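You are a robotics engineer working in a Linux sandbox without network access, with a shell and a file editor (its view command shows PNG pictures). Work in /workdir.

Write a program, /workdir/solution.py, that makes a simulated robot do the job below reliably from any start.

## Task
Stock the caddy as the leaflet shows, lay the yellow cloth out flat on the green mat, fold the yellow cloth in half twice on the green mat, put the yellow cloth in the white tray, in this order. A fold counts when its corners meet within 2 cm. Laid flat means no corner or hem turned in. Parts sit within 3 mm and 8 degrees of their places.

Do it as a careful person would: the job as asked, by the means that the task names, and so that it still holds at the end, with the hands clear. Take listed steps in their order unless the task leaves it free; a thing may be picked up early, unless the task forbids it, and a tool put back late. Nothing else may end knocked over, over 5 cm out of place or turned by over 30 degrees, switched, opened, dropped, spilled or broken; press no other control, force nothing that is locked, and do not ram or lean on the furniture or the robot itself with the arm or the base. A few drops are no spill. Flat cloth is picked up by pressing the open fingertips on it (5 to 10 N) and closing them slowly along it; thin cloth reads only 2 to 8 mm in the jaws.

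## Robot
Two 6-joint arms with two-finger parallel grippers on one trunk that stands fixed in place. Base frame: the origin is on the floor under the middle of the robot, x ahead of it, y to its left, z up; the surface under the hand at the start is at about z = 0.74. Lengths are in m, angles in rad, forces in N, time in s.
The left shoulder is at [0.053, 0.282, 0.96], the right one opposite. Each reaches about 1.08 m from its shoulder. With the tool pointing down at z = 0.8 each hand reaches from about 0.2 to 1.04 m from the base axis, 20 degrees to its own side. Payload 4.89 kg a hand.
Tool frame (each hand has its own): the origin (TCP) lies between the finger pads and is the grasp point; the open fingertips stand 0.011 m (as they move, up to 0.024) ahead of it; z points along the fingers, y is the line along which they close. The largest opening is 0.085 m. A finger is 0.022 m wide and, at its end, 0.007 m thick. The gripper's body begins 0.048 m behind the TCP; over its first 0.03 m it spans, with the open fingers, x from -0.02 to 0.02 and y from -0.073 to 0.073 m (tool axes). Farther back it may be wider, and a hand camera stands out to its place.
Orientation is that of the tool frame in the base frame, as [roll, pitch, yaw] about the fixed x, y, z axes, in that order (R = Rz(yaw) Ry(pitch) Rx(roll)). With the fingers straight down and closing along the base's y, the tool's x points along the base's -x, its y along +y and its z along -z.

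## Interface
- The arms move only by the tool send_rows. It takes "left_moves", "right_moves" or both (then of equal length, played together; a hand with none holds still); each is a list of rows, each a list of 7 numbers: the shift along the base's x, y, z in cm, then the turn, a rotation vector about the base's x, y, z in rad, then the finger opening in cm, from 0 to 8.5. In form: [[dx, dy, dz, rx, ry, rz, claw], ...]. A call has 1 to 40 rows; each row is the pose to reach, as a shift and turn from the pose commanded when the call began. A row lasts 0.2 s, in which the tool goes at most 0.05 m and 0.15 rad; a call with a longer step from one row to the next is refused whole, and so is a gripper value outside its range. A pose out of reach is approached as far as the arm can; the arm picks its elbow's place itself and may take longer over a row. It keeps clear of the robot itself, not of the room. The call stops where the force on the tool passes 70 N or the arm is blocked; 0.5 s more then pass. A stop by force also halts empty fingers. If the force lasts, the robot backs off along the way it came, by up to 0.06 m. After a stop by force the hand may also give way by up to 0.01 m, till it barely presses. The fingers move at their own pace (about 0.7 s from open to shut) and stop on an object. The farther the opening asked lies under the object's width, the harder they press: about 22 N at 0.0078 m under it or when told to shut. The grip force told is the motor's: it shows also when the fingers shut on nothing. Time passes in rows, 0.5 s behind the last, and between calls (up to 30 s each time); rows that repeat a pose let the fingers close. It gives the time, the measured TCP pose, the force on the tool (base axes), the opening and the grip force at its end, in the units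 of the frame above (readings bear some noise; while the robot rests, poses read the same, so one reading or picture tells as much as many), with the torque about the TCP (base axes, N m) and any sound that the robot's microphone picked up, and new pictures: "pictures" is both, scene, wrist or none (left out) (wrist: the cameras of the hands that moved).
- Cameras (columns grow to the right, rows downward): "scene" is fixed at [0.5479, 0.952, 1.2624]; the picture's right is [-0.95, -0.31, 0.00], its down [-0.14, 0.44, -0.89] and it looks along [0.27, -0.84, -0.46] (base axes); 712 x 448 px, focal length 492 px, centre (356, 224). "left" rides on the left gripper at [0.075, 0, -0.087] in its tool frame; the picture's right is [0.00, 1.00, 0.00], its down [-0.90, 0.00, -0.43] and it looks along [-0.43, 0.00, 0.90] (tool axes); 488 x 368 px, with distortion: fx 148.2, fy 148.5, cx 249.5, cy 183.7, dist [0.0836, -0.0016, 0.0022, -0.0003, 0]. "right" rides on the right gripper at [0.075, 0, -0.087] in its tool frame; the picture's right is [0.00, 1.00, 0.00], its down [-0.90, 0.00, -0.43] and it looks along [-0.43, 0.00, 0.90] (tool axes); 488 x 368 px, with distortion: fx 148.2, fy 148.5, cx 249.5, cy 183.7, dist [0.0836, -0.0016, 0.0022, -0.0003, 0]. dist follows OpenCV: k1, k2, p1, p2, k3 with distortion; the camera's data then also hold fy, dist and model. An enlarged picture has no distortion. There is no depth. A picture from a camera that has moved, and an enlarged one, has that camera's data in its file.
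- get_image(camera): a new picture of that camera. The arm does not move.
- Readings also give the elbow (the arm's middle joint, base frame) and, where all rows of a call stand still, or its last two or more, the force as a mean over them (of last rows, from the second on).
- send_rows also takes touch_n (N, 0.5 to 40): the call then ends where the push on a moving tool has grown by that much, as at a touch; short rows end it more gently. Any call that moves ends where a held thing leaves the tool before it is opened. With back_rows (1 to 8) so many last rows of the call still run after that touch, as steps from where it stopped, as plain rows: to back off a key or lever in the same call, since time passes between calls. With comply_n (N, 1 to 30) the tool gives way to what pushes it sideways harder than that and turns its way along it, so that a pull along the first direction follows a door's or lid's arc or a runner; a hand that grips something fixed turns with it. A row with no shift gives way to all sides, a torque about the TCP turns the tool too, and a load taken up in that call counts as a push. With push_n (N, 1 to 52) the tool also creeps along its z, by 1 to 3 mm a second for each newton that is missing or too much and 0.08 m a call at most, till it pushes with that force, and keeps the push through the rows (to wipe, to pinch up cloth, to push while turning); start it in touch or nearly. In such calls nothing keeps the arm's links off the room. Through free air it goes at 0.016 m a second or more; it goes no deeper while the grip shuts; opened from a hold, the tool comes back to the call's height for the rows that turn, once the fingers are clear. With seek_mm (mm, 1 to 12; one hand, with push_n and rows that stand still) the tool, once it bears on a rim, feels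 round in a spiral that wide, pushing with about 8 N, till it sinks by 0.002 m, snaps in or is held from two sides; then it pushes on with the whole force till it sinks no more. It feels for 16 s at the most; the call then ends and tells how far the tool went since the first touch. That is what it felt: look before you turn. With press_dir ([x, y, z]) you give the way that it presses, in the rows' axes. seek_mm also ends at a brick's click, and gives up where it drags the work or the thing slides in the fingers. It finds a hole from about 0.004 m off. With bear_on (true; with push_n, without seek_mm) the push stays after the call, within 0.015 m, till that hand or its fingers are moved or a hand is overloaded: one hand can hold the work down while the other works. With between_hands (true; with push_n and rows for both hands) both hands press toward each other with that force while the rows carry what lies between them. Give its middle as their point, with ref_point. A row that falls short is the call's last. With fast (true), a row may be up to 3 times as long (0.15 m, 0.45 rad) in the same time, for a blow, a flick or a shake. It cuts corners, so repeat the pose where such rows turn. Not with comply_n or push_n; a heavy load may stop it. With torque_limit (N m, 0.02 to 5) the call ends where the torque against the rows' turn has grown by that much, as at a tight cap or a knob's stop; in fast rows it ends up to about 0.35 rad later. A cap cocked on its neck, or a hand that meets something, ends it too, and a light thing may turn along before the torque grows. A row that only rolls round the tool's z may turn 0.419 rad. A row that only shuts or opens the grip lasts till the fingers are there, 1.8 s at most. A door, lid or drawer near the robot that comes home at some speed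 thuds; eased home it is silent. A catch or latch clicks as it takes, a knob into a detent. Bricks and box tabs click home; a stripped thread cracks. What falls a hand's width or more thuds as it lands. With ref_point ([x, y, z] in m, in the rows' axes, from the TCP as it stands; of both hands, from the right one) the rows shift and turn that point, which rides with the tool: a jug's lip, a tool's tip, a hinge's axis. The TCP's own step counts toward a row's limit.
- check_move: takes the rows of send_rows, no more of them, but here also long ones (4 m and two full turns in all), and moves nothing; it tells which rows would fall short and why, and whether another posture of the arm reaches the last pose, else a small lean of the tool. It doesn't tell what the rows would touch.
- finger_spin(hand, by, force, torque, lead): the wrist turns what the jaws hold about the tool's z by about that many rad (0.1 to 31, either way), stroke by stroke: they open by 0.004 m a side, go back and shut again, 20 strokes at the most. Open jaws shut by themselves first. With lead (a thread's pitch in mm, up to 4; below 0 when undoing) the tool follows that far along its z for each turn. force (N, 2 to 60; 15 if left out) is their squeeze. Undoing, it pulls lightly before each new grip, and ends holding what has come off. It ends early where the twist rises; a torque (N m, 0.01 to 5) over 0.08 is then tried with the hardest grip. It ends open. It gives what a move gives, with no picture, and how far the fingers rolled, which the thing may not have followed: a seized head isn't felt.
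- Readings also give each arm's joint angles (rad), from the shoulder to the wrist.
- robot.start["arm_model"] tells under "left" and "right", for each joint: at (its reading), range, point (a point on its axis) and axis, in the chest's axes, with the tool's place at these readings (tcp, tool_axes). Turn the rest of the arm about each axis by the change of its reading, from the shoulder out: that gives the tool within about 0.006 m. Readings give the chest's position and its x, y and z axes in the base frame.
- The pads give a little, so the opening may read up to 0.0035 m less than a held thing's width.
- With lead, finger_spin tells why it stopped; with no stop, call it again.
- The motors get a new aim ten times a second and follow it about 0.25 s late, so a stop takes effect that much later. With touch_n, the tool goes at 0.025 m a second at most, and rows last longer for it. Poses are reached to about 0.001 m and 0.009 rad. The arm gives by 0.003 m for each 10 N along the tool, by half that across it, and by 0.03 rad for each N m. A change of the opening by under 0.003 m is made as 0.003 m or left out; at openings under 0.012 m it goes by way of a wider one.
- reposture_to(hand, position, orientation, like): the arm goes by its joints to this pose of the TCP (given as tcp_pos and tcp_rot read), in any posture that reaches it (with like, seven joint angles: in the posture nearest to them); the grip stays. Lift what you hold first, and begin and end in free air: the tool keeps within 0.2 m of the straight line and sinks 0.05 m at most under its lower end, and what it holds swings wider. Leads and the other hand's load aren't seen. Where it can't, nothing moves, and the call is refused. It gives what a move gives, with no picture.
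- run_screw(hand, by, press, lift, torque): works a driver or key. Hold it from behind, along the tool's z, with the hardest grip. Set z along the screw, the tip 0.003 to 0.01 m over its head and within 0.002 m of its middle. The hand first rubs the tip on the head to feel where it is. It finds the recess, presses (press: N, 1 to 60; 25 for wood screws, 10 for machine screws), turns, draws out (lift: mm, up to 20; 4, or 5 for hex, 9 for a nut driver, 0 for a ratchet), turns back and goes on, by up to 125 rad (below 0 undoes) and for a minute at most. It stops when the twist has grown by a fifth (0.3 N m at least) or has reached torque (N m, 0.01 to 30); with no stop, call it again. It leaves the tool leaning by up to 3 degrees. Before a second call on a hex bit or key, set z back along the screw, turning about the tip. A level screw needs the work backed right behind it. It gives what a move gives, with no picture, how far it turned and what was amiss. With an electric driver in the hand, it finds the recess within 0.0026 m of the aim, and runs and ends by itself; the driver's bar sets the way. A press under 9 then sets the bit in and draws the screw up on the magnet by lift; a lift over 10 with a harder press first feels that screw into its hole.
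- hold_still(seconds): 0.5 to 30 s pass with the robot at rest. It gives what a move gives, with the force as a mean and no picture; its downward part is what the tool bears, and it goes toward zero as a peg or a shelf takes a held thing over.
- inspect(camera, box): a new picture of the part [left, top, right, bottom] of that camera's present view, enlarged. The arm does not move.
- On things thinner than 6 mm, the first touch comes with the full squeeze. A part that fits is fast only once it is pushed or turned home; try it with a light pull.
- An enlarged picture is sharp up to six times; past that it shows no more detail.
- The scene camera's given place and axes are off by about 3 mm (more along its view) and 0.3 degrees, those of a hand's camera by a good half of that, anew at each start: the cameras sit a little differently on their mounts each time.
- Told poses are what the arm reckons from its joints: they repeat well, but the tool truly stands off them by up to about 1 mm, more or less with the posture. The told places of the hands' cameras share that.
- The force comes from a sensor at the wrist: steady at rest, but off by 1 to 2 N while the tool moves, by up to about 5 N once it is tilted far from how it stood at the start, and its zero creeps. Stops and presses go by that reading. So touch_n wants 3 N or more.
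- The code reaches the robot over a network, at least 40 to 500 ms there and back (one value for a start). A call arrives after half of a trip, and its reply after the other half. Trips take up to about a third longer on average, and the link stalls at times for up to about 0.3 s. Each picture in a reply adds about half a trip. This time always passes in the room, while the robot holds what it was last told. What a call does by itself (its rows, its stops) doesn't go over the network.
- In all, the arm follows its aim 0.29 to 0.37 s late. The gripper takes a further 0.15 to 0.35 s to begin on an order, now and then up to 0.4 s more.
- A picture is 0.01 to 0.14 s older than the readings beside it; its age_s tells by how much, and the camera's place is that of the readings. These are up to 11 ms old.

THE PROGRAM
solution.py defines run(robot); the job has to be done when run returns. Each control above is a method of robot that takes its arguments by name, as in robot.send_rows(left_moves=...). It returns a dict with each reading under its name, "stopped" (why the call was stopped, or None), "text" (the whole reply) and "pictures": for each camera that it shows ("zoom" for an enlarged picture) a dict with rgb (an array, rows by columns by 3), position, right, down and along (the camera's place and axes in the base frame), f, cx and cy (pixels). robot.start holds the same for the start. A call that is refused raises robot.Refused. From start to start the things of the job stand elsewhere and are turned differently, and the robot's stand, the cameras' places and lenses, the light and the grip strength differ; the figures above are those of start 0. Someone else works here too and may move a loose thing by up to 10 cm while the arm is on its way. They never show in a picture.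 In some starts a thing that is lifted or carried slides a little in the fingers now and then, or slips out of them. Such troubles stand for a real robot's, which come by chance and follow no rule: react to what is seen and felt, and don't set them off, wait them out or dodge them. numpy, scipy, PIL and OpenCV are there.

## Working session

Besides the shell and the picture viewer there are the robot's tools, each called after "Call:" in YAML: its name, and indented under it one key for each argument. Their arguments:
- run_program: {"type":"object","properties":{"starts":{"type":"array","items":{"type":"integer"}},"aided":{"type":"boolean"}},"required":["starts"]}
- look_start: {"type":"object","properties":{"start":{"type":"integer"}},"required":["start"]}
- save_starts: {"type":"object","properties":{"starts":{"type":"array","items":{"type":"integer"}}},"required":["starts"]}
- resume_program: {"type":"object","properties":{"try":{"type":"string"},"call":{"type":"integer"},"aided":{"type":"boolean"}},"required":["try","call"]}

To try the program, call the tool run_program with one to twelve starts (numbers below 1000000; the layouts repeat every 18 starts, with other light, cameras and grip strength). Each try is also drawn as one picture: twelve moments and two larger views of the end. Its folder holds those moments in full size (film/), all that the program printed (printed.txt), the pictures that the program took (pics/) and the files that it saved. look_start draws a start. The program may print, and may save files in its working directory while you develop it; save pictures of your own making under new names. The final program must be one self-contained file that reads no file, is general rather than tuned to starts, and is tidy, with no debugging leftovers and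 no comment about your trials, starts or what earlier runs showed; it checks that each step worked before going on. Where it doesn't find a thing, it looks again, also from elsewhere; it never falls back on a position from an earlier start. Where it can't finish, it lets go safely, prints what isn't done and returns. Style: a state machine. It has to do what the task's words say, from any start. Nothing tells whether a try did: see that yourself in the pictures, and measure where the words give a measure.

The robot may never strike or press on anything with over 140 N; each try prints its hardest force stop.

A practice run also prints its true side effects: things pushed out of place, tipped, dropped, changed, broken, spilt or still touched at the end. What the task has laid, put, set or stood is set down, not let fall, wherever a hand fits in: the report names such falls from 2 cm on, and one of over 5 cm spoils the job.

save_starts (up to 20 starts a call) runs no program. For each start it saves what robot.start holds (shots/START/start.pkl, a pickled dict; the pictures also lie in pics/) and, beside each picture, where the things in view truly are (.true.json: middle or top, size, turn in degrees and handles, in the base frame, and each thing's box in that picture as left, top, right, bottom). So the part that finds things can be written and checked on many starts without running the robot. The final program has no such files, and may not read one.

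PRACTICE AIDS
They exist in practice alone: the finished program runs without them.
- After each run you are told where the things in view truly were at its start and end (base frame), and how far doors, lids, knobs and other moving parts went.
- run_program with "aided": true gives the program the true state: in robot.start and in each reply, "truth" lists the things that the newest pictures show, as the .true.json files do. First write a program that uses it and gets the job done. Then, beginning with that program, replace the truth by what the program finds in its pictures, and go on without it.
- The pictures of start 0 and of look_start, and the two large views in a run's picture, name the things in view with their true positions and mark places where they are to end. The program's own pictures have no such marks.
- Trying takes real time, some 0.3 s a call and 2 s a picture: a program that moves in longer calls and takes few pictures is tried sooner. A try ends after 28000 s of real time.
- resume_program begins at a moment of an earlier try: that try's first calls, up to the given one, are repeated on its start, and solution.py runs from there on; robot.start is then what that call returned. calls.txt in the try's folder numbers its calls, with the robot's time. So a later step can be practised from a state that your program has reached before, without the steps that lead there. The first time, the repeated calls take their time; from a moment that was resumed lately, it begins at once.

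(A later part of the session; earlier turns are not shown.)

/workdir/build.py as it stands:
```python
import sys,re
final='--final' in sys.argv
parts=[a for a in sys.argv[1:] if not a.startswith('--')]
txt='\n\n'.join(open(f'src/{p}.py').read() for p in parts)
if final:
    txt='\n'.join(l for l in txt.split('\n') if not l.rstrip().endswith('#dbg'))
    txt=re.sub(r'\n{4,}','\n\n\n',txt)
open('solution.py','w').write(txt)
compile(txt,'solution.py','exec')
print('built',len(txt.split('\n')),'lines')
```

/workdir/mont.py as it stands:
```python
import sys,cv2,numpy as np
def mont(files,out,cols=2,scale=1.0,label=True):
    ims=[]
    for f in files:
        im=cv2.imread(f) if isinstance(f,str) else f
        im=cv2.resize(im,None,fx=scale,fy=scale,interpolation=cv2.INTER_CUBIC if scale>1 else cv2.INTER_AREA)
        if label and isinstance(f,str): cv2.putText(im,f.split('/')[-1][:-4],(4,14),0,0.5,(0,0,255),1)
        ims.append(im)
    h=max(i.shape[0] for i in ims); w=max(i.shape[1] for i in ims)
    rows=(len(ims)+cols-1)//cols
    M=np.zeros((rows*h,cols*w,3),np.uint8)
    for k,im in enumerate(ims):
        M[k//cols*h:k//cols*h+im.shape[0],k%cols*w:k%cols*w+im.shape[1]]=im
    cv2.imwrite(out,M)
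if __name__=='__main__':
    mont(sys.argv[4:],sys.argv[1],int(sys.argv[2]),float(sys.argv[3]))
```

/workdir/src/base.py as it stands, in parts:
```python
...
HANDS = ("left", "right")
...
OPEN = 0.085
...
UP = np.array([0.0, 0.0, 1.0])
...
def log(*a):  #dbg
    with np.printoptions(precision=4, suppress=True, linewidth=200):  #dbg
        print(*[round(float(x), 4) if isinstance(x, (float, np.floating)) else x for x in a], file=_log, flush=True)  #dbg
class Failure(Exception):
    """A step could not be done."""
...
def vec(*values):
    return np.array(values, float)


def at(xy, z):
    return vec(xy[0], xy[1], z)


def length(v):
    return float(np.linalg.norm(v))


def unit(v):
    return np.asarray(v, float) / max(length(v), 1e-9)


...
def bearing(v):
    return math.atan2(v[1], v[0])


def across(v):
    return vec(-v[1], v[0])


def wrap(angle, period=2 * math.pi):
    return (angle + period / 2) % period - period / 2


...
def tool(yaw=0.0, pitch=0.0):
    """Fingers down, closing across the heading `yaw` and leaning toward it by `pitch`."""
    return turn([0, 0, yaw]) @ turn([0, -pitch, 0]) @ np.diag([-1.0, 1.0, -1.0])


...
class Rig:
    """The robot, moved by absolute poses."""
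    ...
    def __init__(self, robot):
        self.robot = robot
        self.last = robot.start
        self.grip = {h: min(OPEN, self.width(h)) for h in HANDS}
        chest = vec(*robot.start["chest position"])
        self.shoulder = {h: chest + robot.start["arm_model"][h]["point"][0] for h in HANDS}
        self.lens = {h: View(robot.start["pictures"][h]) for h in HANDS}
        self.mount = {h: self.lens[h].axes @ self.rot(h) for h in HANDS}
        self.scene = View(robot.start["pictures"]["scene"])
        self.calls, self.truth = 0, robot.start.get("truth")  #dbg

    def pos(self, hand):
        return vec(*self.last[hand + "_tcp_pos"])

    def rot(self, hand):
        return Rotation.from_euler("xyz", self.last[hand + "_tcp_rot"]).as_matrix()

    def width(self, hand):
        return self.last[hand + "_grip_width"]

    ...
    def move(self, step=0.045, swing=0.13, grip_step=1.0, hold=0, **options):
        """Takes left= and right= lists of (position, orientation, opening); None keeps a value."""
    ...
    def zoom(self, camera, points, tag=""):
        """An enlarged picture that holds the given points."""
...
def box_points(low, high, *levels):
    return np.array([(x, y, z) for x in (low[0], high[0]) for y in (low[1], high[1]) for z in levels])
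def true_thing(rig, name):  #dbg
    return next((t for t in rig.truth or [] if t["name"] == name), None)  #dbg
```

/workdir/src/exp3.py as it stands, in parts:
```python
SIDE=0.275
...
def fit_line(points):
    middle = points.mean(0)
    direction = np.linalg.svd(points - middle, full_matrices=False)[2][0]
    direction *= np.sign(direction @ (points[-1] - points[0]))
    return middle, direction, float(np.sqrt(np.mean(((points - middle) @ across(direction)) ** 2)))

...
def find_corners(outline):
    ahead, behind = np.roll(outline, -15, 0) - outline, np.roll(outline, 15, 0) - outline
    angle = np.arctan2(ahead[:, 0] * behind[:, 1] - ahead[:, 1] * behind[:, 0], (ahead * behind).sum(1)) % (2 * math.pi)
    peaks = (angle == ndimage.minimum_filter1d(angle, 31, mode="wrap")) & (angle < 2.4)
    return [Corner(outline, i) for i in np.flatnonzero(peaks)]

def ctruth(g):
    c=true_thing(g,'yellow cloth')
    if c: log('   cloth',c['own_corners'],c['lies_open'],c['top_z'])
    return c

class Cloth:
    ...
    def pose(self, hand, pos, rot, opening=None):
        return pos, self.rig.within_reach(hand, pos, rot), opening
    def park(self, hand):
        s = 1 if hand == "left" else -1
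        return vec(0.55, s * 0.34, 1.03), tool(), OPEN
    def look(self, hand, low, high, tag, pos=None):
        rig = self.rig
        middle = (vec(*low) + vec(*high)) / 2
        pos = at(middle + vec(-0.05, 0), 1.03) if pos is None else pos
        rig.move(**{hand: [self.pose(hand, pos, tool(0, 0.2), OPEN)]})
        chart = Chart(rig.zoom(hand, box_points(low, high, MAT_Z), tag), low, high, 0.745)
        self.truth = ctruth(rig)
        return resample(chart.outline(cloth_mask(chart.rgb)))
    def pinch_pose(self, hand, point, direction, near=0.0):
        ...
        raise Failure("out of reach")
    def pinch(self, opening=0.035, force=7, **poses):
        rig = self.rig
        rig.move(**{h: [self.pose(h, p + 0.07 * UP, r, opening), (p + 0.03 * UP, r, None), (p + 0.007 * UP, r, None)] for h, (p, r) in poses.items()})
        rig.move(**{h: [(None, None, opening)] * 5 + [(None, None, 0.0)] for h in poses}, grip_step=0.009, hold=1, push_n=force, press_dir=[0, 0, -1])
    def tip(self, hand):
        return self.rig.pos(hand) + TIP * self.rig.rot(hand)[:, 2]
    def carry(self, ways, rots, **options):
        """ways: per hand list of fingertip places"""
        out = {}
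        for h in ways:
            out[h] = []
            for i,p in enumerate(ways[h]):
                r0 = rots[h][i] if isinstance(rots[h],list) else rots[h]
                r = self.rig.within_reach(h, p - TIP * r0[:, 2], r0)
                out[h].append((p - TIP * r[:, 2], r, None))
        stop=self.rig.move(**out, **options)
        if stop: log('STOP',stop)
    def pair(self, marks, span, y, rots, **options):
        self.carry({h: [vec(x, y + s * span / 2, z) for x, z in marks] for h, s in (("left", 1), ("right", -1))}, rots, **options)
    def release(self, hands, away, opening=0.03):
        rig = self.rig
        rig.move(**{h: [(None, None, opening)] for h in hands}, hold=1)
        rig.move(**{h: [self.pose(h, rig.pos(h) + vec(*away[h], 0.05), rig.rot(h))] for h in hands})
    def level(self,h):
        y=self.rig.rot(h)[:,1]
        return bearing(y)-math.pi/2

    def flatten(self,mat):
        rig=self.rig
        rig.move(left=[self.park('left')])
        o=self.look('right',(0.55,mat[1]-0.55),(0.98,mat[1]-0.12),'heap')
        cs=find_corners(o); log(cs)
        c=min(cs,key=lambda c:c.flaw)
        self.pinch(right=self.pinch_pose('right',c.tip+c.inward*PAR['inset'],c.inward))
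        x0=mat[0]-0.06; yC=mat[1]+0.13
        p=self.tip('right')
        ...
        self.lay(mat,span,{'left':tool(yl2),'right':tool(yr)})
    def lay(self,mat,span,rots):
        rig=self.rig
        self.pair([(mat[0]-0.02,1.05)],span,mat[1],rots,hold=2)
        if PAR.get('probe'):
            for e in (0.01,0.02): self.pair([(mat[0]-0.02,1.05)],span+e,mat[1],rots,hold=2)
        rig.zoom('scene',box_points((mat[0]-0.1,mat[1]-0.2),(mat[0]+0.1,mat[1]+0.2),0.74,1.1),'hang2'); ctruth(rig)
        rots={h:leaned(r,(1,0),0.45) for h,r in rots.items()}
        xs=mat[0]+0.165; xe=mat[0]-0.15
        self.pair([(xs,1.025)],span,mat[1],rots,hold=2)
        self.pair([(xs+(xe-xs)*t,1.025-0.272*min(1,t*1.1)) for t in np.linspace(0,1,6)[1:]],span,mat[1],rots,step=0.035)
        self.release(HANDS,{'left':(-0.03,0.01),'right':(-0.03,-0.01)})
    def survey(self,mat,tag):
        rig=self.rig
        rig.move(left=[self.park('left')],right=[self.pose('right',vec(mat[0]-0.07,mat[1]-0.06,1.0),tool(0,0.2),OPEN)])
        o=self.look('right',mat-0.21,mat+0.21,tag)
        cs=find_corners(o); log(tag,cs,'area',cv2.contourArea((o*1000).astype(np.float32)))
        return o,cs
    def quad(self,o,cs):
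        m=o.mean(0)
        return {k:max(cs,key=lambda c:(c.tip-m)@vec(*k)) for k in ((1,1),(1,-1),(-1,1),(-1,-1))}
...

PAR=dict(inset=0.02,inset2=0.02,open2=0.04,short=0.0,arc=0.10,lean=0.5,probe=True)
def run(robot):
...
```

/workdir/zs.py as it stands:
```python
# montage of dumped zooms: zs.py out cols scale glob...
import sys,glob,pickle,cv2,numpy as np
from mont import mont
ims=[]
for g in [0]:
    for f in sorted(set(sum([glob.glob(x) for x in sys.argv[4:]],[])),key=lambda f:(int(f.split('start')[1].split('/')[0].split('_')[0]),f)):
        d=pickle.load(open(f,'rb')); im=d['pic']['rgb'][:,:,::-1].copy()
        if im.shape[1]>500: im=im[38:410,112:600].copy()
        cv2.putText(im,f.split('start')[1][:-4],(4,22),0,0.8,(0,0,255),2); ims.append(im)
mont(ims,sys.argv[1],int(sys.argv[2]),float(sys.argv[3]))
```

View /workdir/tmp/m.png

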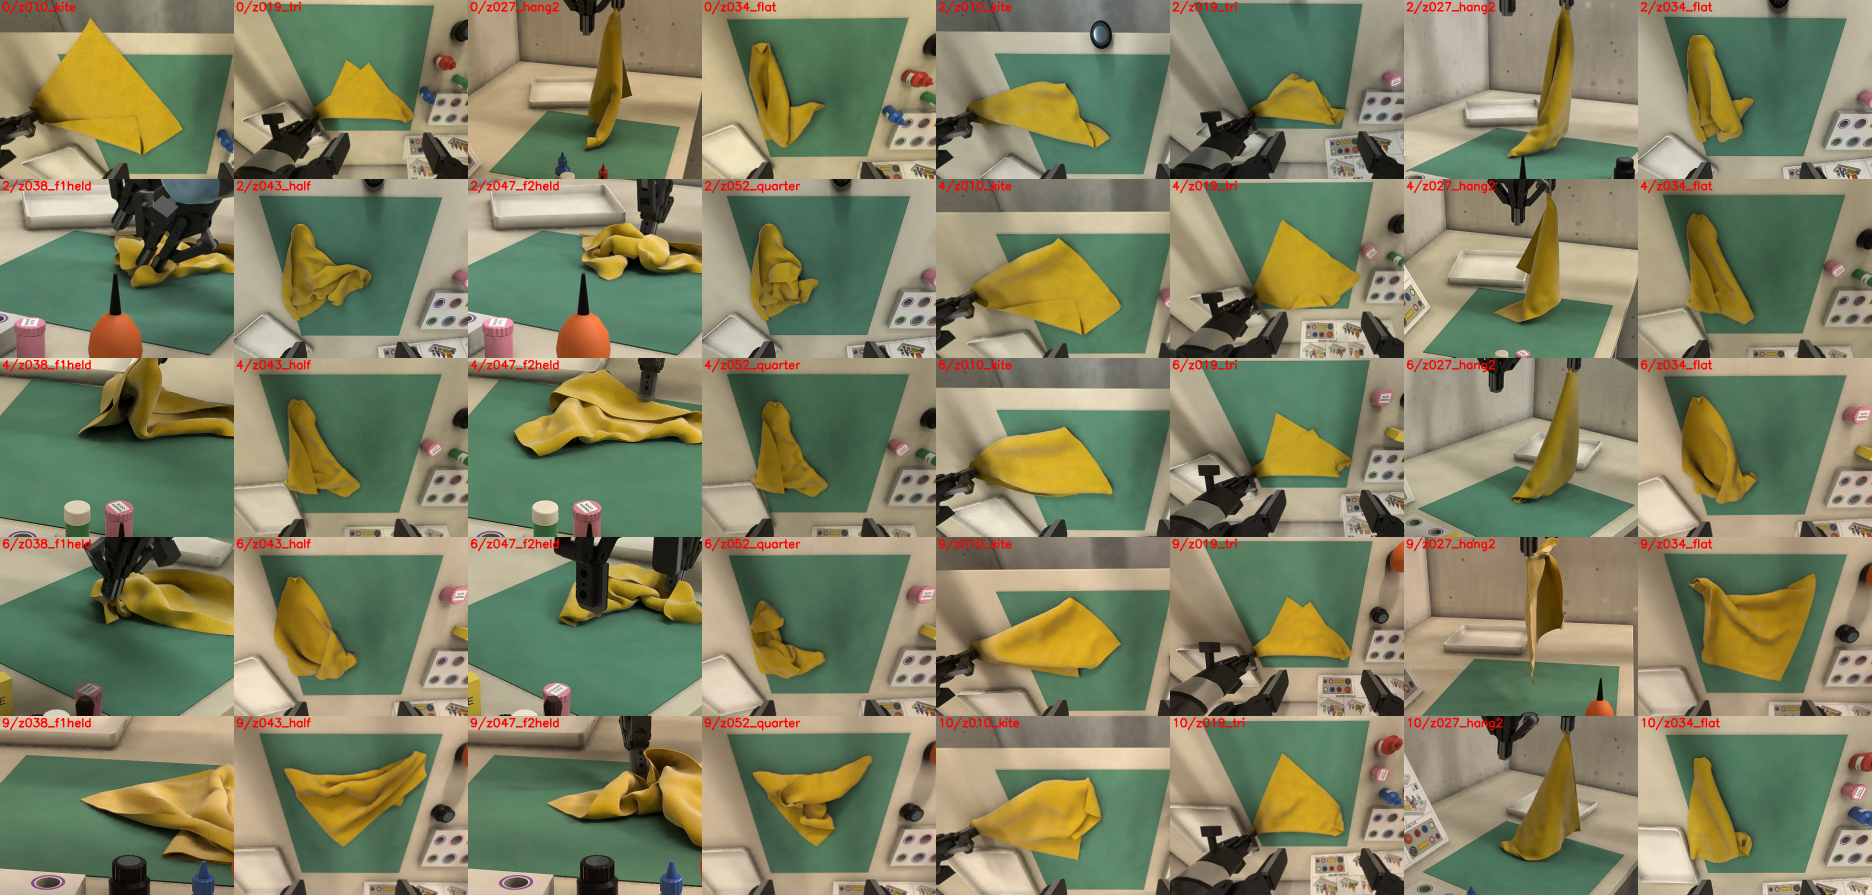

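```bash
cd /workdir; for s in 4 10; do sed -n '/zoom left tri/,/hang2/p' runs/005_start$s/log.txt | cut -c1-330; done; for s in 0 2 6 9; do echo $s; head -1 runs/005_start$s/log.txt | cut -c1-20; grep -E '#(21|22|23|24) ' runs/005_start$s/log.txt | cut -c1-100;  grep -E 'STOP' runs/005_start$s/log.txt | cut -c1-200 | head -2; done
```

```text
  #19 zoom left tri
   cloth [[0.895, -0.05, 0.744], [0.859, 0.139, 0.741], [0.695, -0.096, 0.743], [0.926, -0.252, 0.755]] 0.82 0.778
[C([ 0.909 -0.257] a128 b0.2 f8.0), C([ 0.951 -0.266] a73 b3.5 f12.1), C([0.96  0.074] a100 b1.9 f3.3), C([0.856 0.14 ] a93 b1.3 f1.9), C([ 0.695 -0.094] a93 b2.2 f2.4)] [0.011916766150123853, 0.034236605304623254, 0.32890658831042563, 0.39770996272573667, 0.275098884934643]
pinch left [ 0.7143 -0.0909] yaw -1.4066 pitch 0.0
  #20 t=47.7 l:[0.7145, -0.0916, 0.7742] F[0.6, -0.2, 0.2] w0.0352 g0.0
  #21 t=56.3 l:[0.7156, -0.0918, 0.7673] F[1.8, -0.2, 7.0] w0.0 g8.1
span 0.2596
yaws -2.3072 -1.5708 -1.5708
  #22 t=57.4 l:[0.714, -0.0916, 0.8191] F[-0.1, -0.6, -0.7] w0.0 g7.7 r:[0.9199, -0.2524, 0.8227] F[0.2, -0.3, -1.2] w0.0016 g42.1 stopped in row 2 (left hand): the held thing left the tool; the commanded pose is now the measured one
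STOP stopped in row 2 (left hand): the held thing left the tool; the commanded pose is now the measured one
  #23 t=59.5 l:[0.816, -0.0632, 0.9432] F[-0.4, 0.3, -0.7] w0.0 g7.6 r:[0.8176, -0.2807, 0.9436] F[0.1, 0.2, -0.3] w0.0016 g41.8
  #24 t=62.1 l:[0.8009, 0.0488, 1.0735] F[1.7, -0.2, -0.4] w0.0 g8.0 r:[0.7997, -0.1882, 1.0738] F[0.1, -0.6, -0.6] w0.0016 g42.2
  #25 t=63.5 l:[0.7999, 0.0534, 1.0735] F[0.8, -0.5, -0.9] w0.0 g8.1 r:[0.8004, -0.1934, 1.0733] F[0.1, -0.2, -0.3] w0.0016 g41.7
  #26 t=64.8 l:[0.7995, 0.0583, 1.0733] F[0.5, -0.6, -0.2] w0.0 g7.3 r:[0.7997, -0.1988, 1.0733] F[-0.2, 0.2, -0.5] w0.0016 g41.4
  #27 zoom scene hang2
  #19 zoom left tri
   cloth [[0.736, -0.089, 0.744], [0.957, 0.051, 0.748], [0.821, -0.04, 0.744], [0.97, -0.247, 0.753]] 0.59 0.769
[C([ 0.955 -0.254] a136 b0.4 f9.1), C([ 0.983 -0.241] a114 b0.6 f7.1), C([1.    0.061] a125 b1.1 f5.5), C([0.977 0.092] a117 b1.4 f5.0), C([ 0.734 -0.088] a89 b1.7 f1.6)] [0.01679081339496069, 0.013965320324256314, 0.30850815865599834, 0.3378287547534044, 0.28335753338395203]
pinch left [ 0.7472 -0.0868] yaw -1.4572 pitch 0.0
  #20 t=60.8 l:[0.7474, -0.087, 0.7739] F[0.2, -0.1, 1.4] w0.0348 g0.2
  #21 t=69.9 l:[0.7487, -0.0865, 0.7673] F[1.6, 0.3, 6.7] w0.0 g3.4
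span 0.2724
yaws -2.4003 -1.5708 -1.5708
  #22 t=71.1 l:[0.747, -0.0867, 0.8197] F[-0.6, 0.2, 0.0] w0.0 g2.8 r:[0.9688, -0.2464, 0.823] F[0.1, -0.2, -0.9] w0.0021 g8.7
  #23 t=73.4 l:[0.8559, -0.0509, 0.9434] F[-0.2, -1.2, -0.2] w0.0 g3.3 r:[0.8589, -0.28, 0.9432] F[-0.1, 0.4, -0.7] w0.0021 g8.8
  #24 t=76.0 l:[0.8476, 0.055, 1.0737] F[-0.1, -0.6, 0.6] w0.0 g3.5 r:[0.8499, -0.1928, 1.0741] F[0.2, -1.2, -0.9] w0.0021 g9.3
  #25 t=77.3 l:[0.8478, 0.0595, 1.073] F[0.2, -0.4, 0.4] w0.0 g3.6 r:[0.85, -0.1985, 1.0739] F[0.2, -0.1, -0.9] w0.0021 g8.9
  #26 t=78.7 l:[0.8471, 0.0637, 1.0738] F[-0.2, -0.3, 0.3] w0.0 g3.4 r:[0.8498, -0.2033, 1.0733] F[-0.4, -1.0, -0.4] w0.0021 g9.0
  #27 zoom scene hang2
0
{'inset': 0.02, 'ins
  #21 t=60.0 l:[0.7585, -0.049, 0.7682] F[1.7, -0.6, 6.5] w0.0 g10.9
  #22 t=61.1 l:[0.7567, -0.0486, 0.8187] F[0.1, 0.1, -0.5] w0.0 g10.4 r:[0.9202, -0.2014, 0.8236] F[
  #23 t=63.2 l:[0.8384, -0.0169, 0.944] F[0.9, 0.4, -0.7] w0.0 g11.1 r:[0.8392, -0.2339, 0.9426] F[0
  #24 t=65.7 l:[0.8003, 0.099, 1.0733] F[1.0, 0.1, -0.3] w0.0 g10.5 r:[0.7995, -0.1382, 1.0745] F[-0
2
{'inset': 0.013, 'in
  #21 t=71.6 l:[0.7965, -0.0285, 0.7677] F[1.4, 0.2, 8.1] w0.008 g3.0
  #22 t=73.0 l:[0.795, -0.0286, 0.819] F[0.5, 0.7, -0.6] w0.0 g19.7 r:[0.9202, -0.1829, 0.8229] F[-0
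  #23 t=75.5 l:[0.857, 0.0088, 0.9432] F[0.2, 0.5, -0.7] w0.0 g19.8 r:[0.8583, -0.2193, 0.9431] F[0.
  #24 t=78.4 l:[0.8001, 0.1028, 1.0739] F[0.5, 0.9, -0.2] w0.0 g19.9 r:[0.8003, -0.1429, 1.0737] F[-
STOP stopped in row 2 (left hand): the held thing left the tool; the commanded pose is now the measured one
6
{'inset': 0.013, 'in
  #21 t=66.5 l:[0.7894, -0.0568, 0.7676] F[2.9, 1.8, 8.0] w0.0005 g2.0
  #22 t=67.7 l:[0.7871, -0.0576, 0.8184] F[0.1, 0.6, -1.2] w0.0 g0.1 r:[0.9673, -0.1962, 0.8223] F[0
  #23 t=70.4 l:[0.8764, -0.0113, 0.9428] F[0.5, 0.1, -1.3] w0.0 g0.0 r:[0.8795, -0.2396, 0.9435] F[0
  #24 t=73.1 l:[0.8489, 0.1047, 1.0746] F[0.8, -0.7, -0.6] w0.0 g0.1 r:[0.8496, -0.1433, 1.0735] F[-
STOP stopped in row 2 (left hand): the held thing left the tool; the commanded pose is now the measured one
STOP stopped in row 3 (right hand): the held thing left the tool; the commanded pose is now the measured one
9
{'inset': 0.013, 'in
  #21 t=57.2 l:[0.7997, 0.0122, 0.7672] F[3.6, 0.1, 6.2] w0.0017 g27.3
  #22 t=58.4 l:[0.7973, 0.0129, 0.8199] F[0.2, -0.5, -0.1] w0.0017 g27.3 r:[0.9666, -0.1508, 0.8223]
  #23 t=60.6 l:[0.8836, 0.0453, 0.944] F[-0.5, -1.4, 1.0] w0.0017 g28.2 r:[0.8848, -0.1819, 0.9442] 
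  #24 t=63.2 l:[0.8497, 0.1527, 1.0727] F[-0.4, -1.0, 0.2] w0.0017 g27.2 r:[0.8487, -0.0939, 1.0736]
```

```bash
cd /workdir; python3 - <<'EOF'
s=open('src/exp3.py').read()
open('src/cl3.py','w').write(s[:s.index('PAR=dict(')])
EOF
cat > src/exp4.py <<'EOF'
def fix_start(robot):
    st=pickle.loads(ST)
    st.update({k:v for k,v in robot.start.items() if k!='pictures'})
    robot.start=st
def run(robot):
    print(list(robot.start), robot.start.get('pictures',{}).keys())
    r=robot.send_rows(left_moves=[[0,0,0,0,0,0,8.5]],right_moves=[[0,0,0,0,0,0,0]],pictures='both')
    st=pickle.loads(ST); r['arm_model']=st['arm_model']
    class R: pass
    rb=R(); rb.start=r; rb.send_rows=robot.send_rows; rb.inspect=robot.inspect
    g=Rig(rb); w=Cloth(g); g.grip['right']=0
    for k,(op,ins,force,gs) in enumerate([(0.035,0.02,7,0.009),(0.05,0.035,7,0.009),(0.035,0.02,7,0.004)]):
        o=w.look('left',(0.6,-0.25),(0.9,0.15),'tri',vec(0.74,-0.03,0.95))
        B=min(find_corners(o),key=lambda c:c.tip[0]); log(B)
        p,r=w.pinch_pose('left',B.tip+B.inward*ins,B.inward,near=-0.5)
        g.move(left=[(p+0.05*UP,r,op),(p+0.007*UP,r,op)])
        g.move(left=[(None,None,op)]*5,push_n=force,press_dir=[0,0,-1])
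        pts=box_points(p[:2]-0.03,p[:2]+0.03,0.742)
        g.zoom('left',pts,'p')
        for f in (0.6,0.3,0):
            g.move(left=[(None,None,op*f)],grip_step=gs,hold=1,push_n=force,press_dir=[0,0,-1])
            g.zoom('left',pts,'p')
        g.move(left=[(p+0.03*UP,r,None)],step=0.015); g.zoom('left',pts+0.03*UP,'p'); ctruth(g)
        g.move(left=[(p+0.008*UP-at(B.inward,0)*0.01,r,None)]); w.release(['left'],{'left':(0,0)})
EOF
python3 - <<'EOF'
import pickle
d=pickle.load(open('/workdir/shots/4/start.pkl','rb'))
open('/workdir/src/st.py','w').write('ST='+repr(pickle.dumps({'arm_model':d['arm_model']},protocol=0))+'\n')
EOF
python3 build.py base cl3 st exp4
```

```text
built 478 lines
```

Call:
resume_program:
  try: "005_start4"
  call: 19
  aided: true

```text
start 4: the program ran to its end; ended at 116 s after 49 calls; force stops 0; side effects: optics cloth is still touched; picture: runs/006_start4/film.png
truly, at the start (base frame, m): air blower middle [0.719, 0.278, 0.802], turned -97.0 degrees; acetone dropper middle [0.621, 0.379, 0.785], turned -100.0 degrees; alcohol dropper middle [0.65, 0.483, 0.785], turned 34.0 degrees; swab tube middle [0.785, 0.213, 0.787], turned 52.0 degrees; inspection loupe middle [0.705, 0.195, 0.763], turned -122.0 degrees; lens tissue pack middle [0.751, 0.44, 0.771], turned -11.0 degrees; finger cot tub middle [0.765, 0.13, 0.765], turned -42.0 degrees; lens brush middle [0.629, 0.302, 0.786], turned -92.0 degrees; yellow cloth middle [0.708, -0.403, 0.758], its own corners [[0.668, -0.313, 0.741], [0.75, -0.349, 0.743], [0.763, -0.375, 0.75], [0.599, -0.436, 0.741]], 27% lying open; green mat top [0.82, -0.07, 0.742], turned -90.0 degrees; white tray top [1.015, -0.374, 0.744], turned -79.0 degrees
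truly, at the end (base frame, m): air blower middle [0.719, 0.278, 0.802], turned -97.0 degrees; acetone dropper middle [0.621, 0.379, 0.785], turned -100.0 degrees; alcohol dropper middle [0.65, 0.483, 0.785], turned 34.0 degrees; swab tube middle [0.785, 0.213, 0.787], turned 52.0 degrees; inspection loupe middle [0.705, 0.195, 0.763], turned -122.0 degrees; lens tissue pack middle [0.751, 0.44, 0.771], turned -11.0 degrees; finger cot tub middle [0.765, 0.13, 0.765], turned -42.0 degrees; lens brush middle [0.629, 0.302, 0.786], turned -92.0 degrees; yellow cloth middle [0.858, -0.079, 0.747], its own corners [[0.871, -0.065, 0.749], [0.829, 0.123, 0.742], [0.688, -0.107, 0.746], [0.926, -0.252, 0.754]], 78% lying open; green mat top [0.82, -0.07, 0.742], turned -90.0 degrees; white tray top [1.015, -0.374, 0.744], turned -79.0 degrees; white tray middle [1.015, -0.374, 0.752], turned -79.0 degrees; cleaning caddy middle [0.89, 0.29, 0.754], turned -90.0 degrees; leaflet middle [1.179, 0.116, 0.873], turned -89.0 degrees
['stopped', 'text', 'time', 'left_tcp_pos', 'left_tcp_rot', 'left_contact_force', 'left_torque', 'left_grip_width', 'left_finger_force', 'left_joint angles', 'left_elbow', 'right_tcp_pos', 'right_tcp_rot', 'right_contact_force', 'right_torque', 'right_grip_width', 'right_finger_force', 'right_joint angles', 'right_elbow', 'chest position', 'chest axes', '1.47 times; it has an f, cx and cy of its own', 'truth', 'pictures', 'arm_model'] dict_keys(['zoom'])
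```

```bash
cd /workdir; ls runs | tail -1; python3 zs.py tmp/m.png 5 0.6 'runs/006_*/z*_p.pkl'; grep -v zoom runs/006*/log.txt | cut -c1-110
```

```text
006_start4
  #1 t=46.6 l:[0.7395, -0.0305, 0.9499] F[0.4, 0.4, -0.5] w0.0851 g0.0
   cloth [[0.895, -0.05, 0.744], [0.859, 0.139, 0.741], [0.695, -0.096, 0.743], [0.926, -0.252, 0.755]] 0.82 0
C([ 0.694 -0.095] a93 b1.6 f1.9)
pinch left [ 0.7136 -0.0912] yaw -1.4012 pitch 0.0
  #3 t=49.9 l:[0.7141, -0.0918, 0.7734] F[0.8, -0.9, -0.4] w0.0352 g0.0
  #4 t=51.7 l:[0.7142, -0.0913, 0.766] F[-1.4, 1.5, 9.6] w0.0355 g1.3
  #6 t=54.5 l:[0.7148, -0.0916, 0.7672] F[-0.7, 1.3, 5.3] w0.0192 g0.1
  #8 t=56.5 l:[0.7165, -0.0913, 0.7674] F[5.6, 1.1, 7.7] w0.0099 g2.8
  #10 t=63.2 l:[0.7161, -0.0912, 0.7674] F[5.8, -0.1, 7.1] w0.0035 g6.1
  #12 t=65.2 l:[0.7116, -0.0915, 0.7917] F[2.7, -1.1, -1.1] w0.0016 g41.5
   cloth [[0.892, -0.05, 0.744], [0.856, 0.137, 0.741], [0.711, -0.095, 0.767], [0.926, -0.251, 0.754]] 0.82 0
  #14 t=66.2 l:[0.7043, -0.0936, 0.7755] F[4.6, -2.8, -0.4] w0.0016 g41.9
  #15 t=68.4 l:[0.7043, -0.0935, 0.7756] F[1.7, -0.6, -0.3] w0.0301 g0.1
  #16 t=69.6 l:[0.7037, -0.0922, 0.8243] F[0.2, 0.1, -0.8] w0.0296 g0.1
  #17 t=72.5 l:[0.7397, -0.0305, 0.9506] F[0.0, 0.0, -1.4] w0.0848 g0.0
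   cloth [[0.891, -0.053, 0.746], [0.852, 0.135, 0.741], [0.686, -0.106, 0.743], [0.926, -0.252, 0.754]] 0.85 
C([ 0.686 -0.105] a103 b1.3 f2.9)
pinch left [ 0.7201 -0.0957] yaw -1.3147 pitch 0.0
  #19 t=75.8 l:[0.7201, -0.096, 0.7738] F[0.9, -0.6, 0.2] w0.0496 g0.0
  #20 t=77.6 l:[0.7203, -0.0959, 0.764] F[-0.7, 1.8, 8.9] w0.0504 g1.2
  #22 t=80.0 l:[0.7204, -0.0962, 0.7668] F[-0.8, -0.6, 6.7] w0.0285 g3.1
  #24 t=82.1 l:[0.7204, -0.0962, 0.7675] F[-2.5, -1.0, 8.0] w0.0128 g3.3
  #26 t=84.4 l:[0.7202, -0.0963, 0.7674] F[-1.0, 0.2, 7.6] w0.0013 g42.1
  #28 t=85.7 l:[0.7201, -0.0955, 0.7917] F[1.2, 0.3, -0.7] w0.0013 g41.9
   cloth [[0.889, -0.054, 0.744], [0.846, 0.132, 0.741], [0.708, -0.095, 0.755], [0.926, -0.252, 0.754]] 0.81 
  #30 t=86.7 l:[0.7113, -0.0981, 0.7774] F[2.8, -0.9, 4.3] w0.0013 g41.8
  #31 t=89.7 l:[0.7112, -0.0985, 0.778] F[1.3, 0.4, -0.5] w0.0301 g0.1
  #32 t=90.9 l:[0.7103, -0.0976, 0.8241] F[1.2, -0.1, -1.3] w0.0301 g0.1
  #33 t=93.8 l:[0.7398, -0.03, 0.9506] F[0.2, -0.6, -1.0] w0.0851 g0.1
   cloth [[0.889, -0.054, 0.745], [0.845, 0.132, 0.741], [0.698, -0.094, 0.743], [0.926, -0.252, 0.754]] 0.83 
C([ 0.697 -0.097] a126 b0.4 f5.5)
pinch left [ 0.7167 -0.0943] yaw -1.4492 pitch 0.0
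  #35 t=97.3 l:[0.7169, -0.0944, 0.7737] F[0.3, -0.5, 0.3] w0.0355 g0.3
  #36 t=99.1 l:[0.717, -0.0942, 0.766] F[-0.9, 1.4, 8.9] w0.0355 g0.3
  #38 t=101.7 l:[0.7191, -0.0944, 0.7669] F[5.1, 0.2, 7.9] w0.02 g3.5
  #40 t=104.2 l:[0.7187, -0.0943, 0.7672] F[3.0, 1.7, 7.1] w0.0104 g4.5
  #42 t=111.1 l:[0.7186, -0.0945, 0.7672] F[2.2, -0.6, 8.4] w0.0029 g12.2
  #44 t=112.3 l:[0.7151, -0.0945, 0.7919] F[2.4, -1.2, -1.2] w0.0024 g12.3
   cloth [[0.875, -0.06, 0.745], [0.832, 0.125, 0.741], [0.714, -0.101, 0.767], [0.926, -0.251, 0.754]] 0.78 0
  #46 t=113.4 l:[0.7073, -0.0959, 0.7757] F[4.1, -2.3, -0.2] w0.0029 g12.0
  #47 t=115.0 l:[0.7068, -0.095, 0.7744] F[0.6, -0.5, -0.1] w0.0296 g0.0
  #48 t=116.1 l:[0.707, -0.0951, 0.8242] F[0.3, 0.1, -1.1] w0.0296 g0.1
```

View /workdir/tmp/m.png

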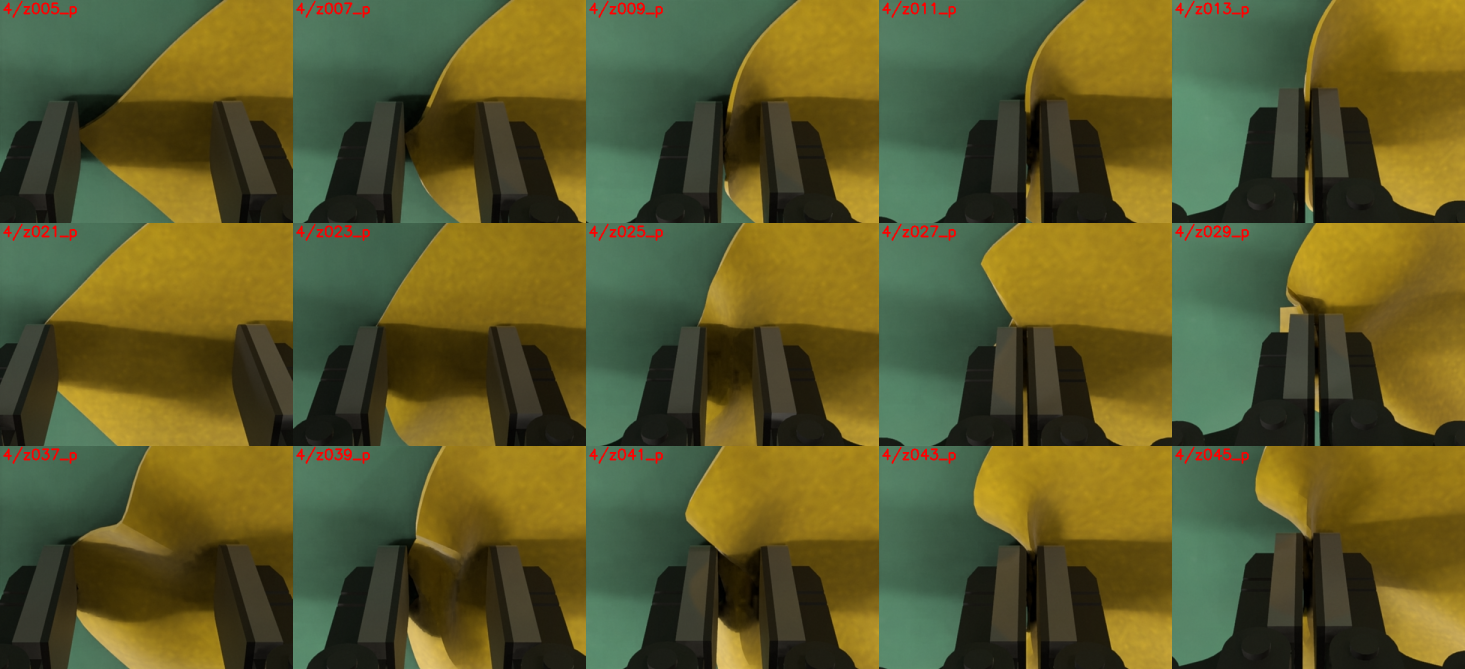

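```bash
cd /workdir
python3 - <<'EOF'
s=open('src/cl3.py').read()
a=s.index("    def pinch(self"); b=s.index("    def tip(self")
s=s[:a]+'''    def pinch(self, var, **poses):
        rig = self.rig
        opening,force,mode=var['open'],var['force'],var['mode']
        rig.move(**{h: [self.pose(h, p + 0.06 * UP, r, opening), (p + 0.03 * UP, r, None), (p + 0.006 * UP, r, None)] for h, (p, r) in poses.items()})
        press=dict(push_n=force, press_dir=[0, 0, -1])
        t0=rig.last['time']
        def go(ws,**k): rig.move(**{h:[(None,None,w) for w in ws] for h in poses},**press,**k)
        if mode=='calls':
            go([opening]*5)
            for f in (0.6,0.3,0): go([opening*f]*2,grip_step=0.009)
        elif mode=='fine':
            go([opening]*5); go([0,0],grip_step=0.004)
        elif mode=='holds':
            ws=[opening]*7
            for w in np.linspace(opening,0,round(opening/0.007)+1)[1:]: ws+=[w]*3
            go(ws)
        elif mode=='once':
            go([opening]*5); go([0,0,0])
        t1=rig.last['time']
        w0={h:rig.width(h) for h in poses}
        rig.move(**{h:[self.pose(h,rig.pos(h)+0.025*UP,rig.rot(h))] for h in poses},step=0.013)
        ok={h:rig.width(h)>0.0008 for h in poses}
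        for h in poses: log('PINCH',var['name'],self.what,h,round(t1-t0,1),w0[h],rig.width(h),rig.last[h+'_finger_force'],'OK' if ok[h] else 'MISS')
        return ok
'''+s[b:]
a=s.index("    def flatten(self"); b=s.index("    def lay(self")
s=s[:a]+'''    def corner_pose(self,h,c,var,near=0.0):
        return self.pinch_pose(h,c.tip+c.inward*var['inset'],c.inward,near)
    def flatten(self,mat,low,high):
        rig=self.rig
        rig.move(left=[self.park('left')])
        o=self.look('right',low,high,'heap')
        cs=find_corners(o); log(cs)
        c=min(cs,key=lambda c:c.flaw)
        self.what='A'
        if not self.pinch(SAFE,right=self.corner_pose('right',c,SAFE))['right']: raise Failure('A')
        x0=mat[0]-0.06; yC=mat[1]+0.13
        p=self.tip('right')
        self.carry({'right':[at(p,0.95),at(p,1.13),vec(x0,yC,1.13)]},{'right':[rig.rot('right'),rig.rot('right'),tool()]},hold=3)
        self.carry({'right':[vec(x0,yC-0.43*t,1.13-0.375*min(1,t*1.05)) for t in np.linspace(0,1,6)[1:]]},{'right':tool()},step=0.035)
        A=self.tip('right')[:2]
        o=self.look('left',(x0-0.2,A[1]+0.03),(x0+0.2,A[1]+0.46),'kite',vec(x0-0.05,A[1]+0.36,1.0))
        dist=np.linalg.norm(o-A,axis=1); i=dist.argmax(); C=o[i]; ax=unit(C-A)
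        log('A',A,'C',C,dist.max())
        best=[]
        for s in (1,-1):
            n=40
            while n<150 and fit_line(o[(i+s*np.arange(12,n+5))%len(o)])[2]<0.002: n+=5
            n=max(n,95)
            seg=o[(i+s*np.arange(10,n))%len(o)]
            P=seg[-18]; lat=(P-A)@across(ax)
            best.append((n+100*abs(lat),P,fit_line(seg[-30:-5])[1],lat))
        log(best)
        _,P,e,lat=max(best,key=lambda b:b[0])
        n=across(e); n=n*np.sign(n@(A-P))
        self.what='P'
        if not self.pinch(SAFE,left=self.pinch_pose('left',P+n*0.02,n))['left']: raise Failure('P')
        Pp=self.tip('left')[:2]; span=length(Pp-A)
        rl=tool(self.level('left')+wrap(math.pi/2-bearing(Pp-A)))
        rots={'left':rl,'right':tool()}
        y=mat[1]-0.02
        self.pair([(x0,0.82)],span-0.01,(A[1]+Pp[1])/2,rots)
        xs=mat[0]-0.20
        self.pair([(x0,0.95),(xs,1.0)],span,y,rots,hold=2)
        self.pair([(xs+0.31*t,1.0-0.245*min(1,t*1.15)) for t in np.linspace(0,1,6)[1:]],span,y,rots,step=0.035)
        self.release(['left'],{'left':(0.0,0.02)})
        A=self.tip('right')[:2]
        self.what='B'
        for k in range(3):
            o=self.look('left',(A[0]-0.32,A[1]-0.03),(A[0]+0.04,A[1]+0.40),'tri',vec(A[0]-0.14,A[1]+0.26,1.0))
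            cs=find_corners(o); log(cs,[round(length(c.tip-A),3) for c in cs])
            B=min(cs,key=lambda c:c.tip[0])
            var=next_var()
            if self.pinch(var,left=self.corner_pose('left',B,var,near=-0.5))['left']: break
        else: raise Failure('B')
        Pp=self.tip('left')[:2]; log('span',length(Pp-A))
        span=SIDE-(var['inset']+SAFE['inset'])*0.707-0.01
        spin=wrap(math.pi/2-bearing(Pp-A))
        yl=self.level('left')+spin
        yl2=yl+wrap(math.pi/2-yl,math.pi)
        yr=math.pi/2*np.sign(lat)
        log('yaws',yl,yl2,yr)
        mid=(A+Pp)/2
        self.carry({'left':[at(Pp,0.80)],'right':[at(A,0.80)]},{h:rig.rot(h) for h in HANDS})
        self.pair([(mid[0],0.92)],span-0.02,mid[1],{'left':tool(yl),'right':tool(yr/2)})
        self.lay(mat,span,{'left':tool(yl2),'right':tool(yr)})
    def relay(self,mat,q):
        rig=self.rig
        far={'left':q[1,1],'right':q[1,-1]}
        var=next_var(); self.what='far'
        ok=self.pinch(var,**{h:self.corner_pose(h,c,var) for h,c in far.items()})
        if not all(ok.values()):
            rig.move(**{h:[(rig.pos(h)-0.015*UP,None,None)] for h in HANDS})
            self.release(HANDS,{h:(0,0) for h in HANDS}); return
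        span=length(self.tip('left')-self.tip('right'))+PAR['stretch']; log('span',span)
        rots={'left':tool(-math.pi/2),'right':tool(math.pi/2)}
        self.pair([(mat[0]+0.04,0.86)],span,mat[1],rots)
        self.lay(mat,span,rots)
'''+s[b:]
s=s.replace("        if stop: log('STOP',stop)","        if stop: raise Failure(stop)")
open('src/cl3.py','w').write(s)
EOF
cat > src/exp5.py <<'EOF'
PAR=dict(probe=False,stretch=0.0)
def mk(name,o,i,f,m): return dict(name=name,open=o/1000,inset=i/1000,force=f,mode=m)
SAFE=mk('safe',35,21,9,'calls')
VARS=[mk('c35_21_9',35,21,9,'calls'),mk('f35_21_9',35,21,9,'fine'),mk('h35_21_9',35,21,9,'holds'),mk('o35_21_9',35,21,9,'once'),
      mk('c45_20_9',45,20,9,'calls'),mk('c50_32_10',50,32,10,'calls'),mk('c35_21_5',35,21,5,'calls'),mk('f50_28_10',50,28,10,'fine')]
K=[0]
def next_var():
    K[0]+=1
    return VARS[K[0]%len(VARS)]
def run(robot):
    g=Rig(robot); w=Cloth(g)
    K[0]=int(round(robot.start['left_tcp_pos'][0]*1e4))
    g.move(right=[(vec(0.68,-0.2,1.03),tool(0,0.2),OPEN)],pictures='wrist'); g.truth=g.last['truth']
    mat=vec(*true_thing(g,'green mat')['top'])[:2]
    box=((0.55,mat[1]-0.55),(0.98,mat[1]-0.12))
    state='heap'
    while g.last['time']<330:
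        try:
            if state=='heap': w.flatten(mat,*box)
            else: w.relay(mat,q)
        except Failure as e:
            log('FAIL',e)
            w.release(HANDS,{h:(0,0) for h in HANDS})
        except Exception as e:
            import traceback; log(traceback.format_exc()); print(e); return
        o,cs=w.survey(mat,'flat')
        box=(o.min(0)-0.08,o.max(0)+0.08)
        q=w.quad(o,cs)
        state='flat' if 0.25<length(q[1,1].tip-q[1,-1].tip)<0.29 and abs(q[1,1].tip[0]-q[1,-1].tip[0])<0.08 else 'heap'
EOF
python3 build.py base cl3 exp5
```

```text
built 522 lines
```

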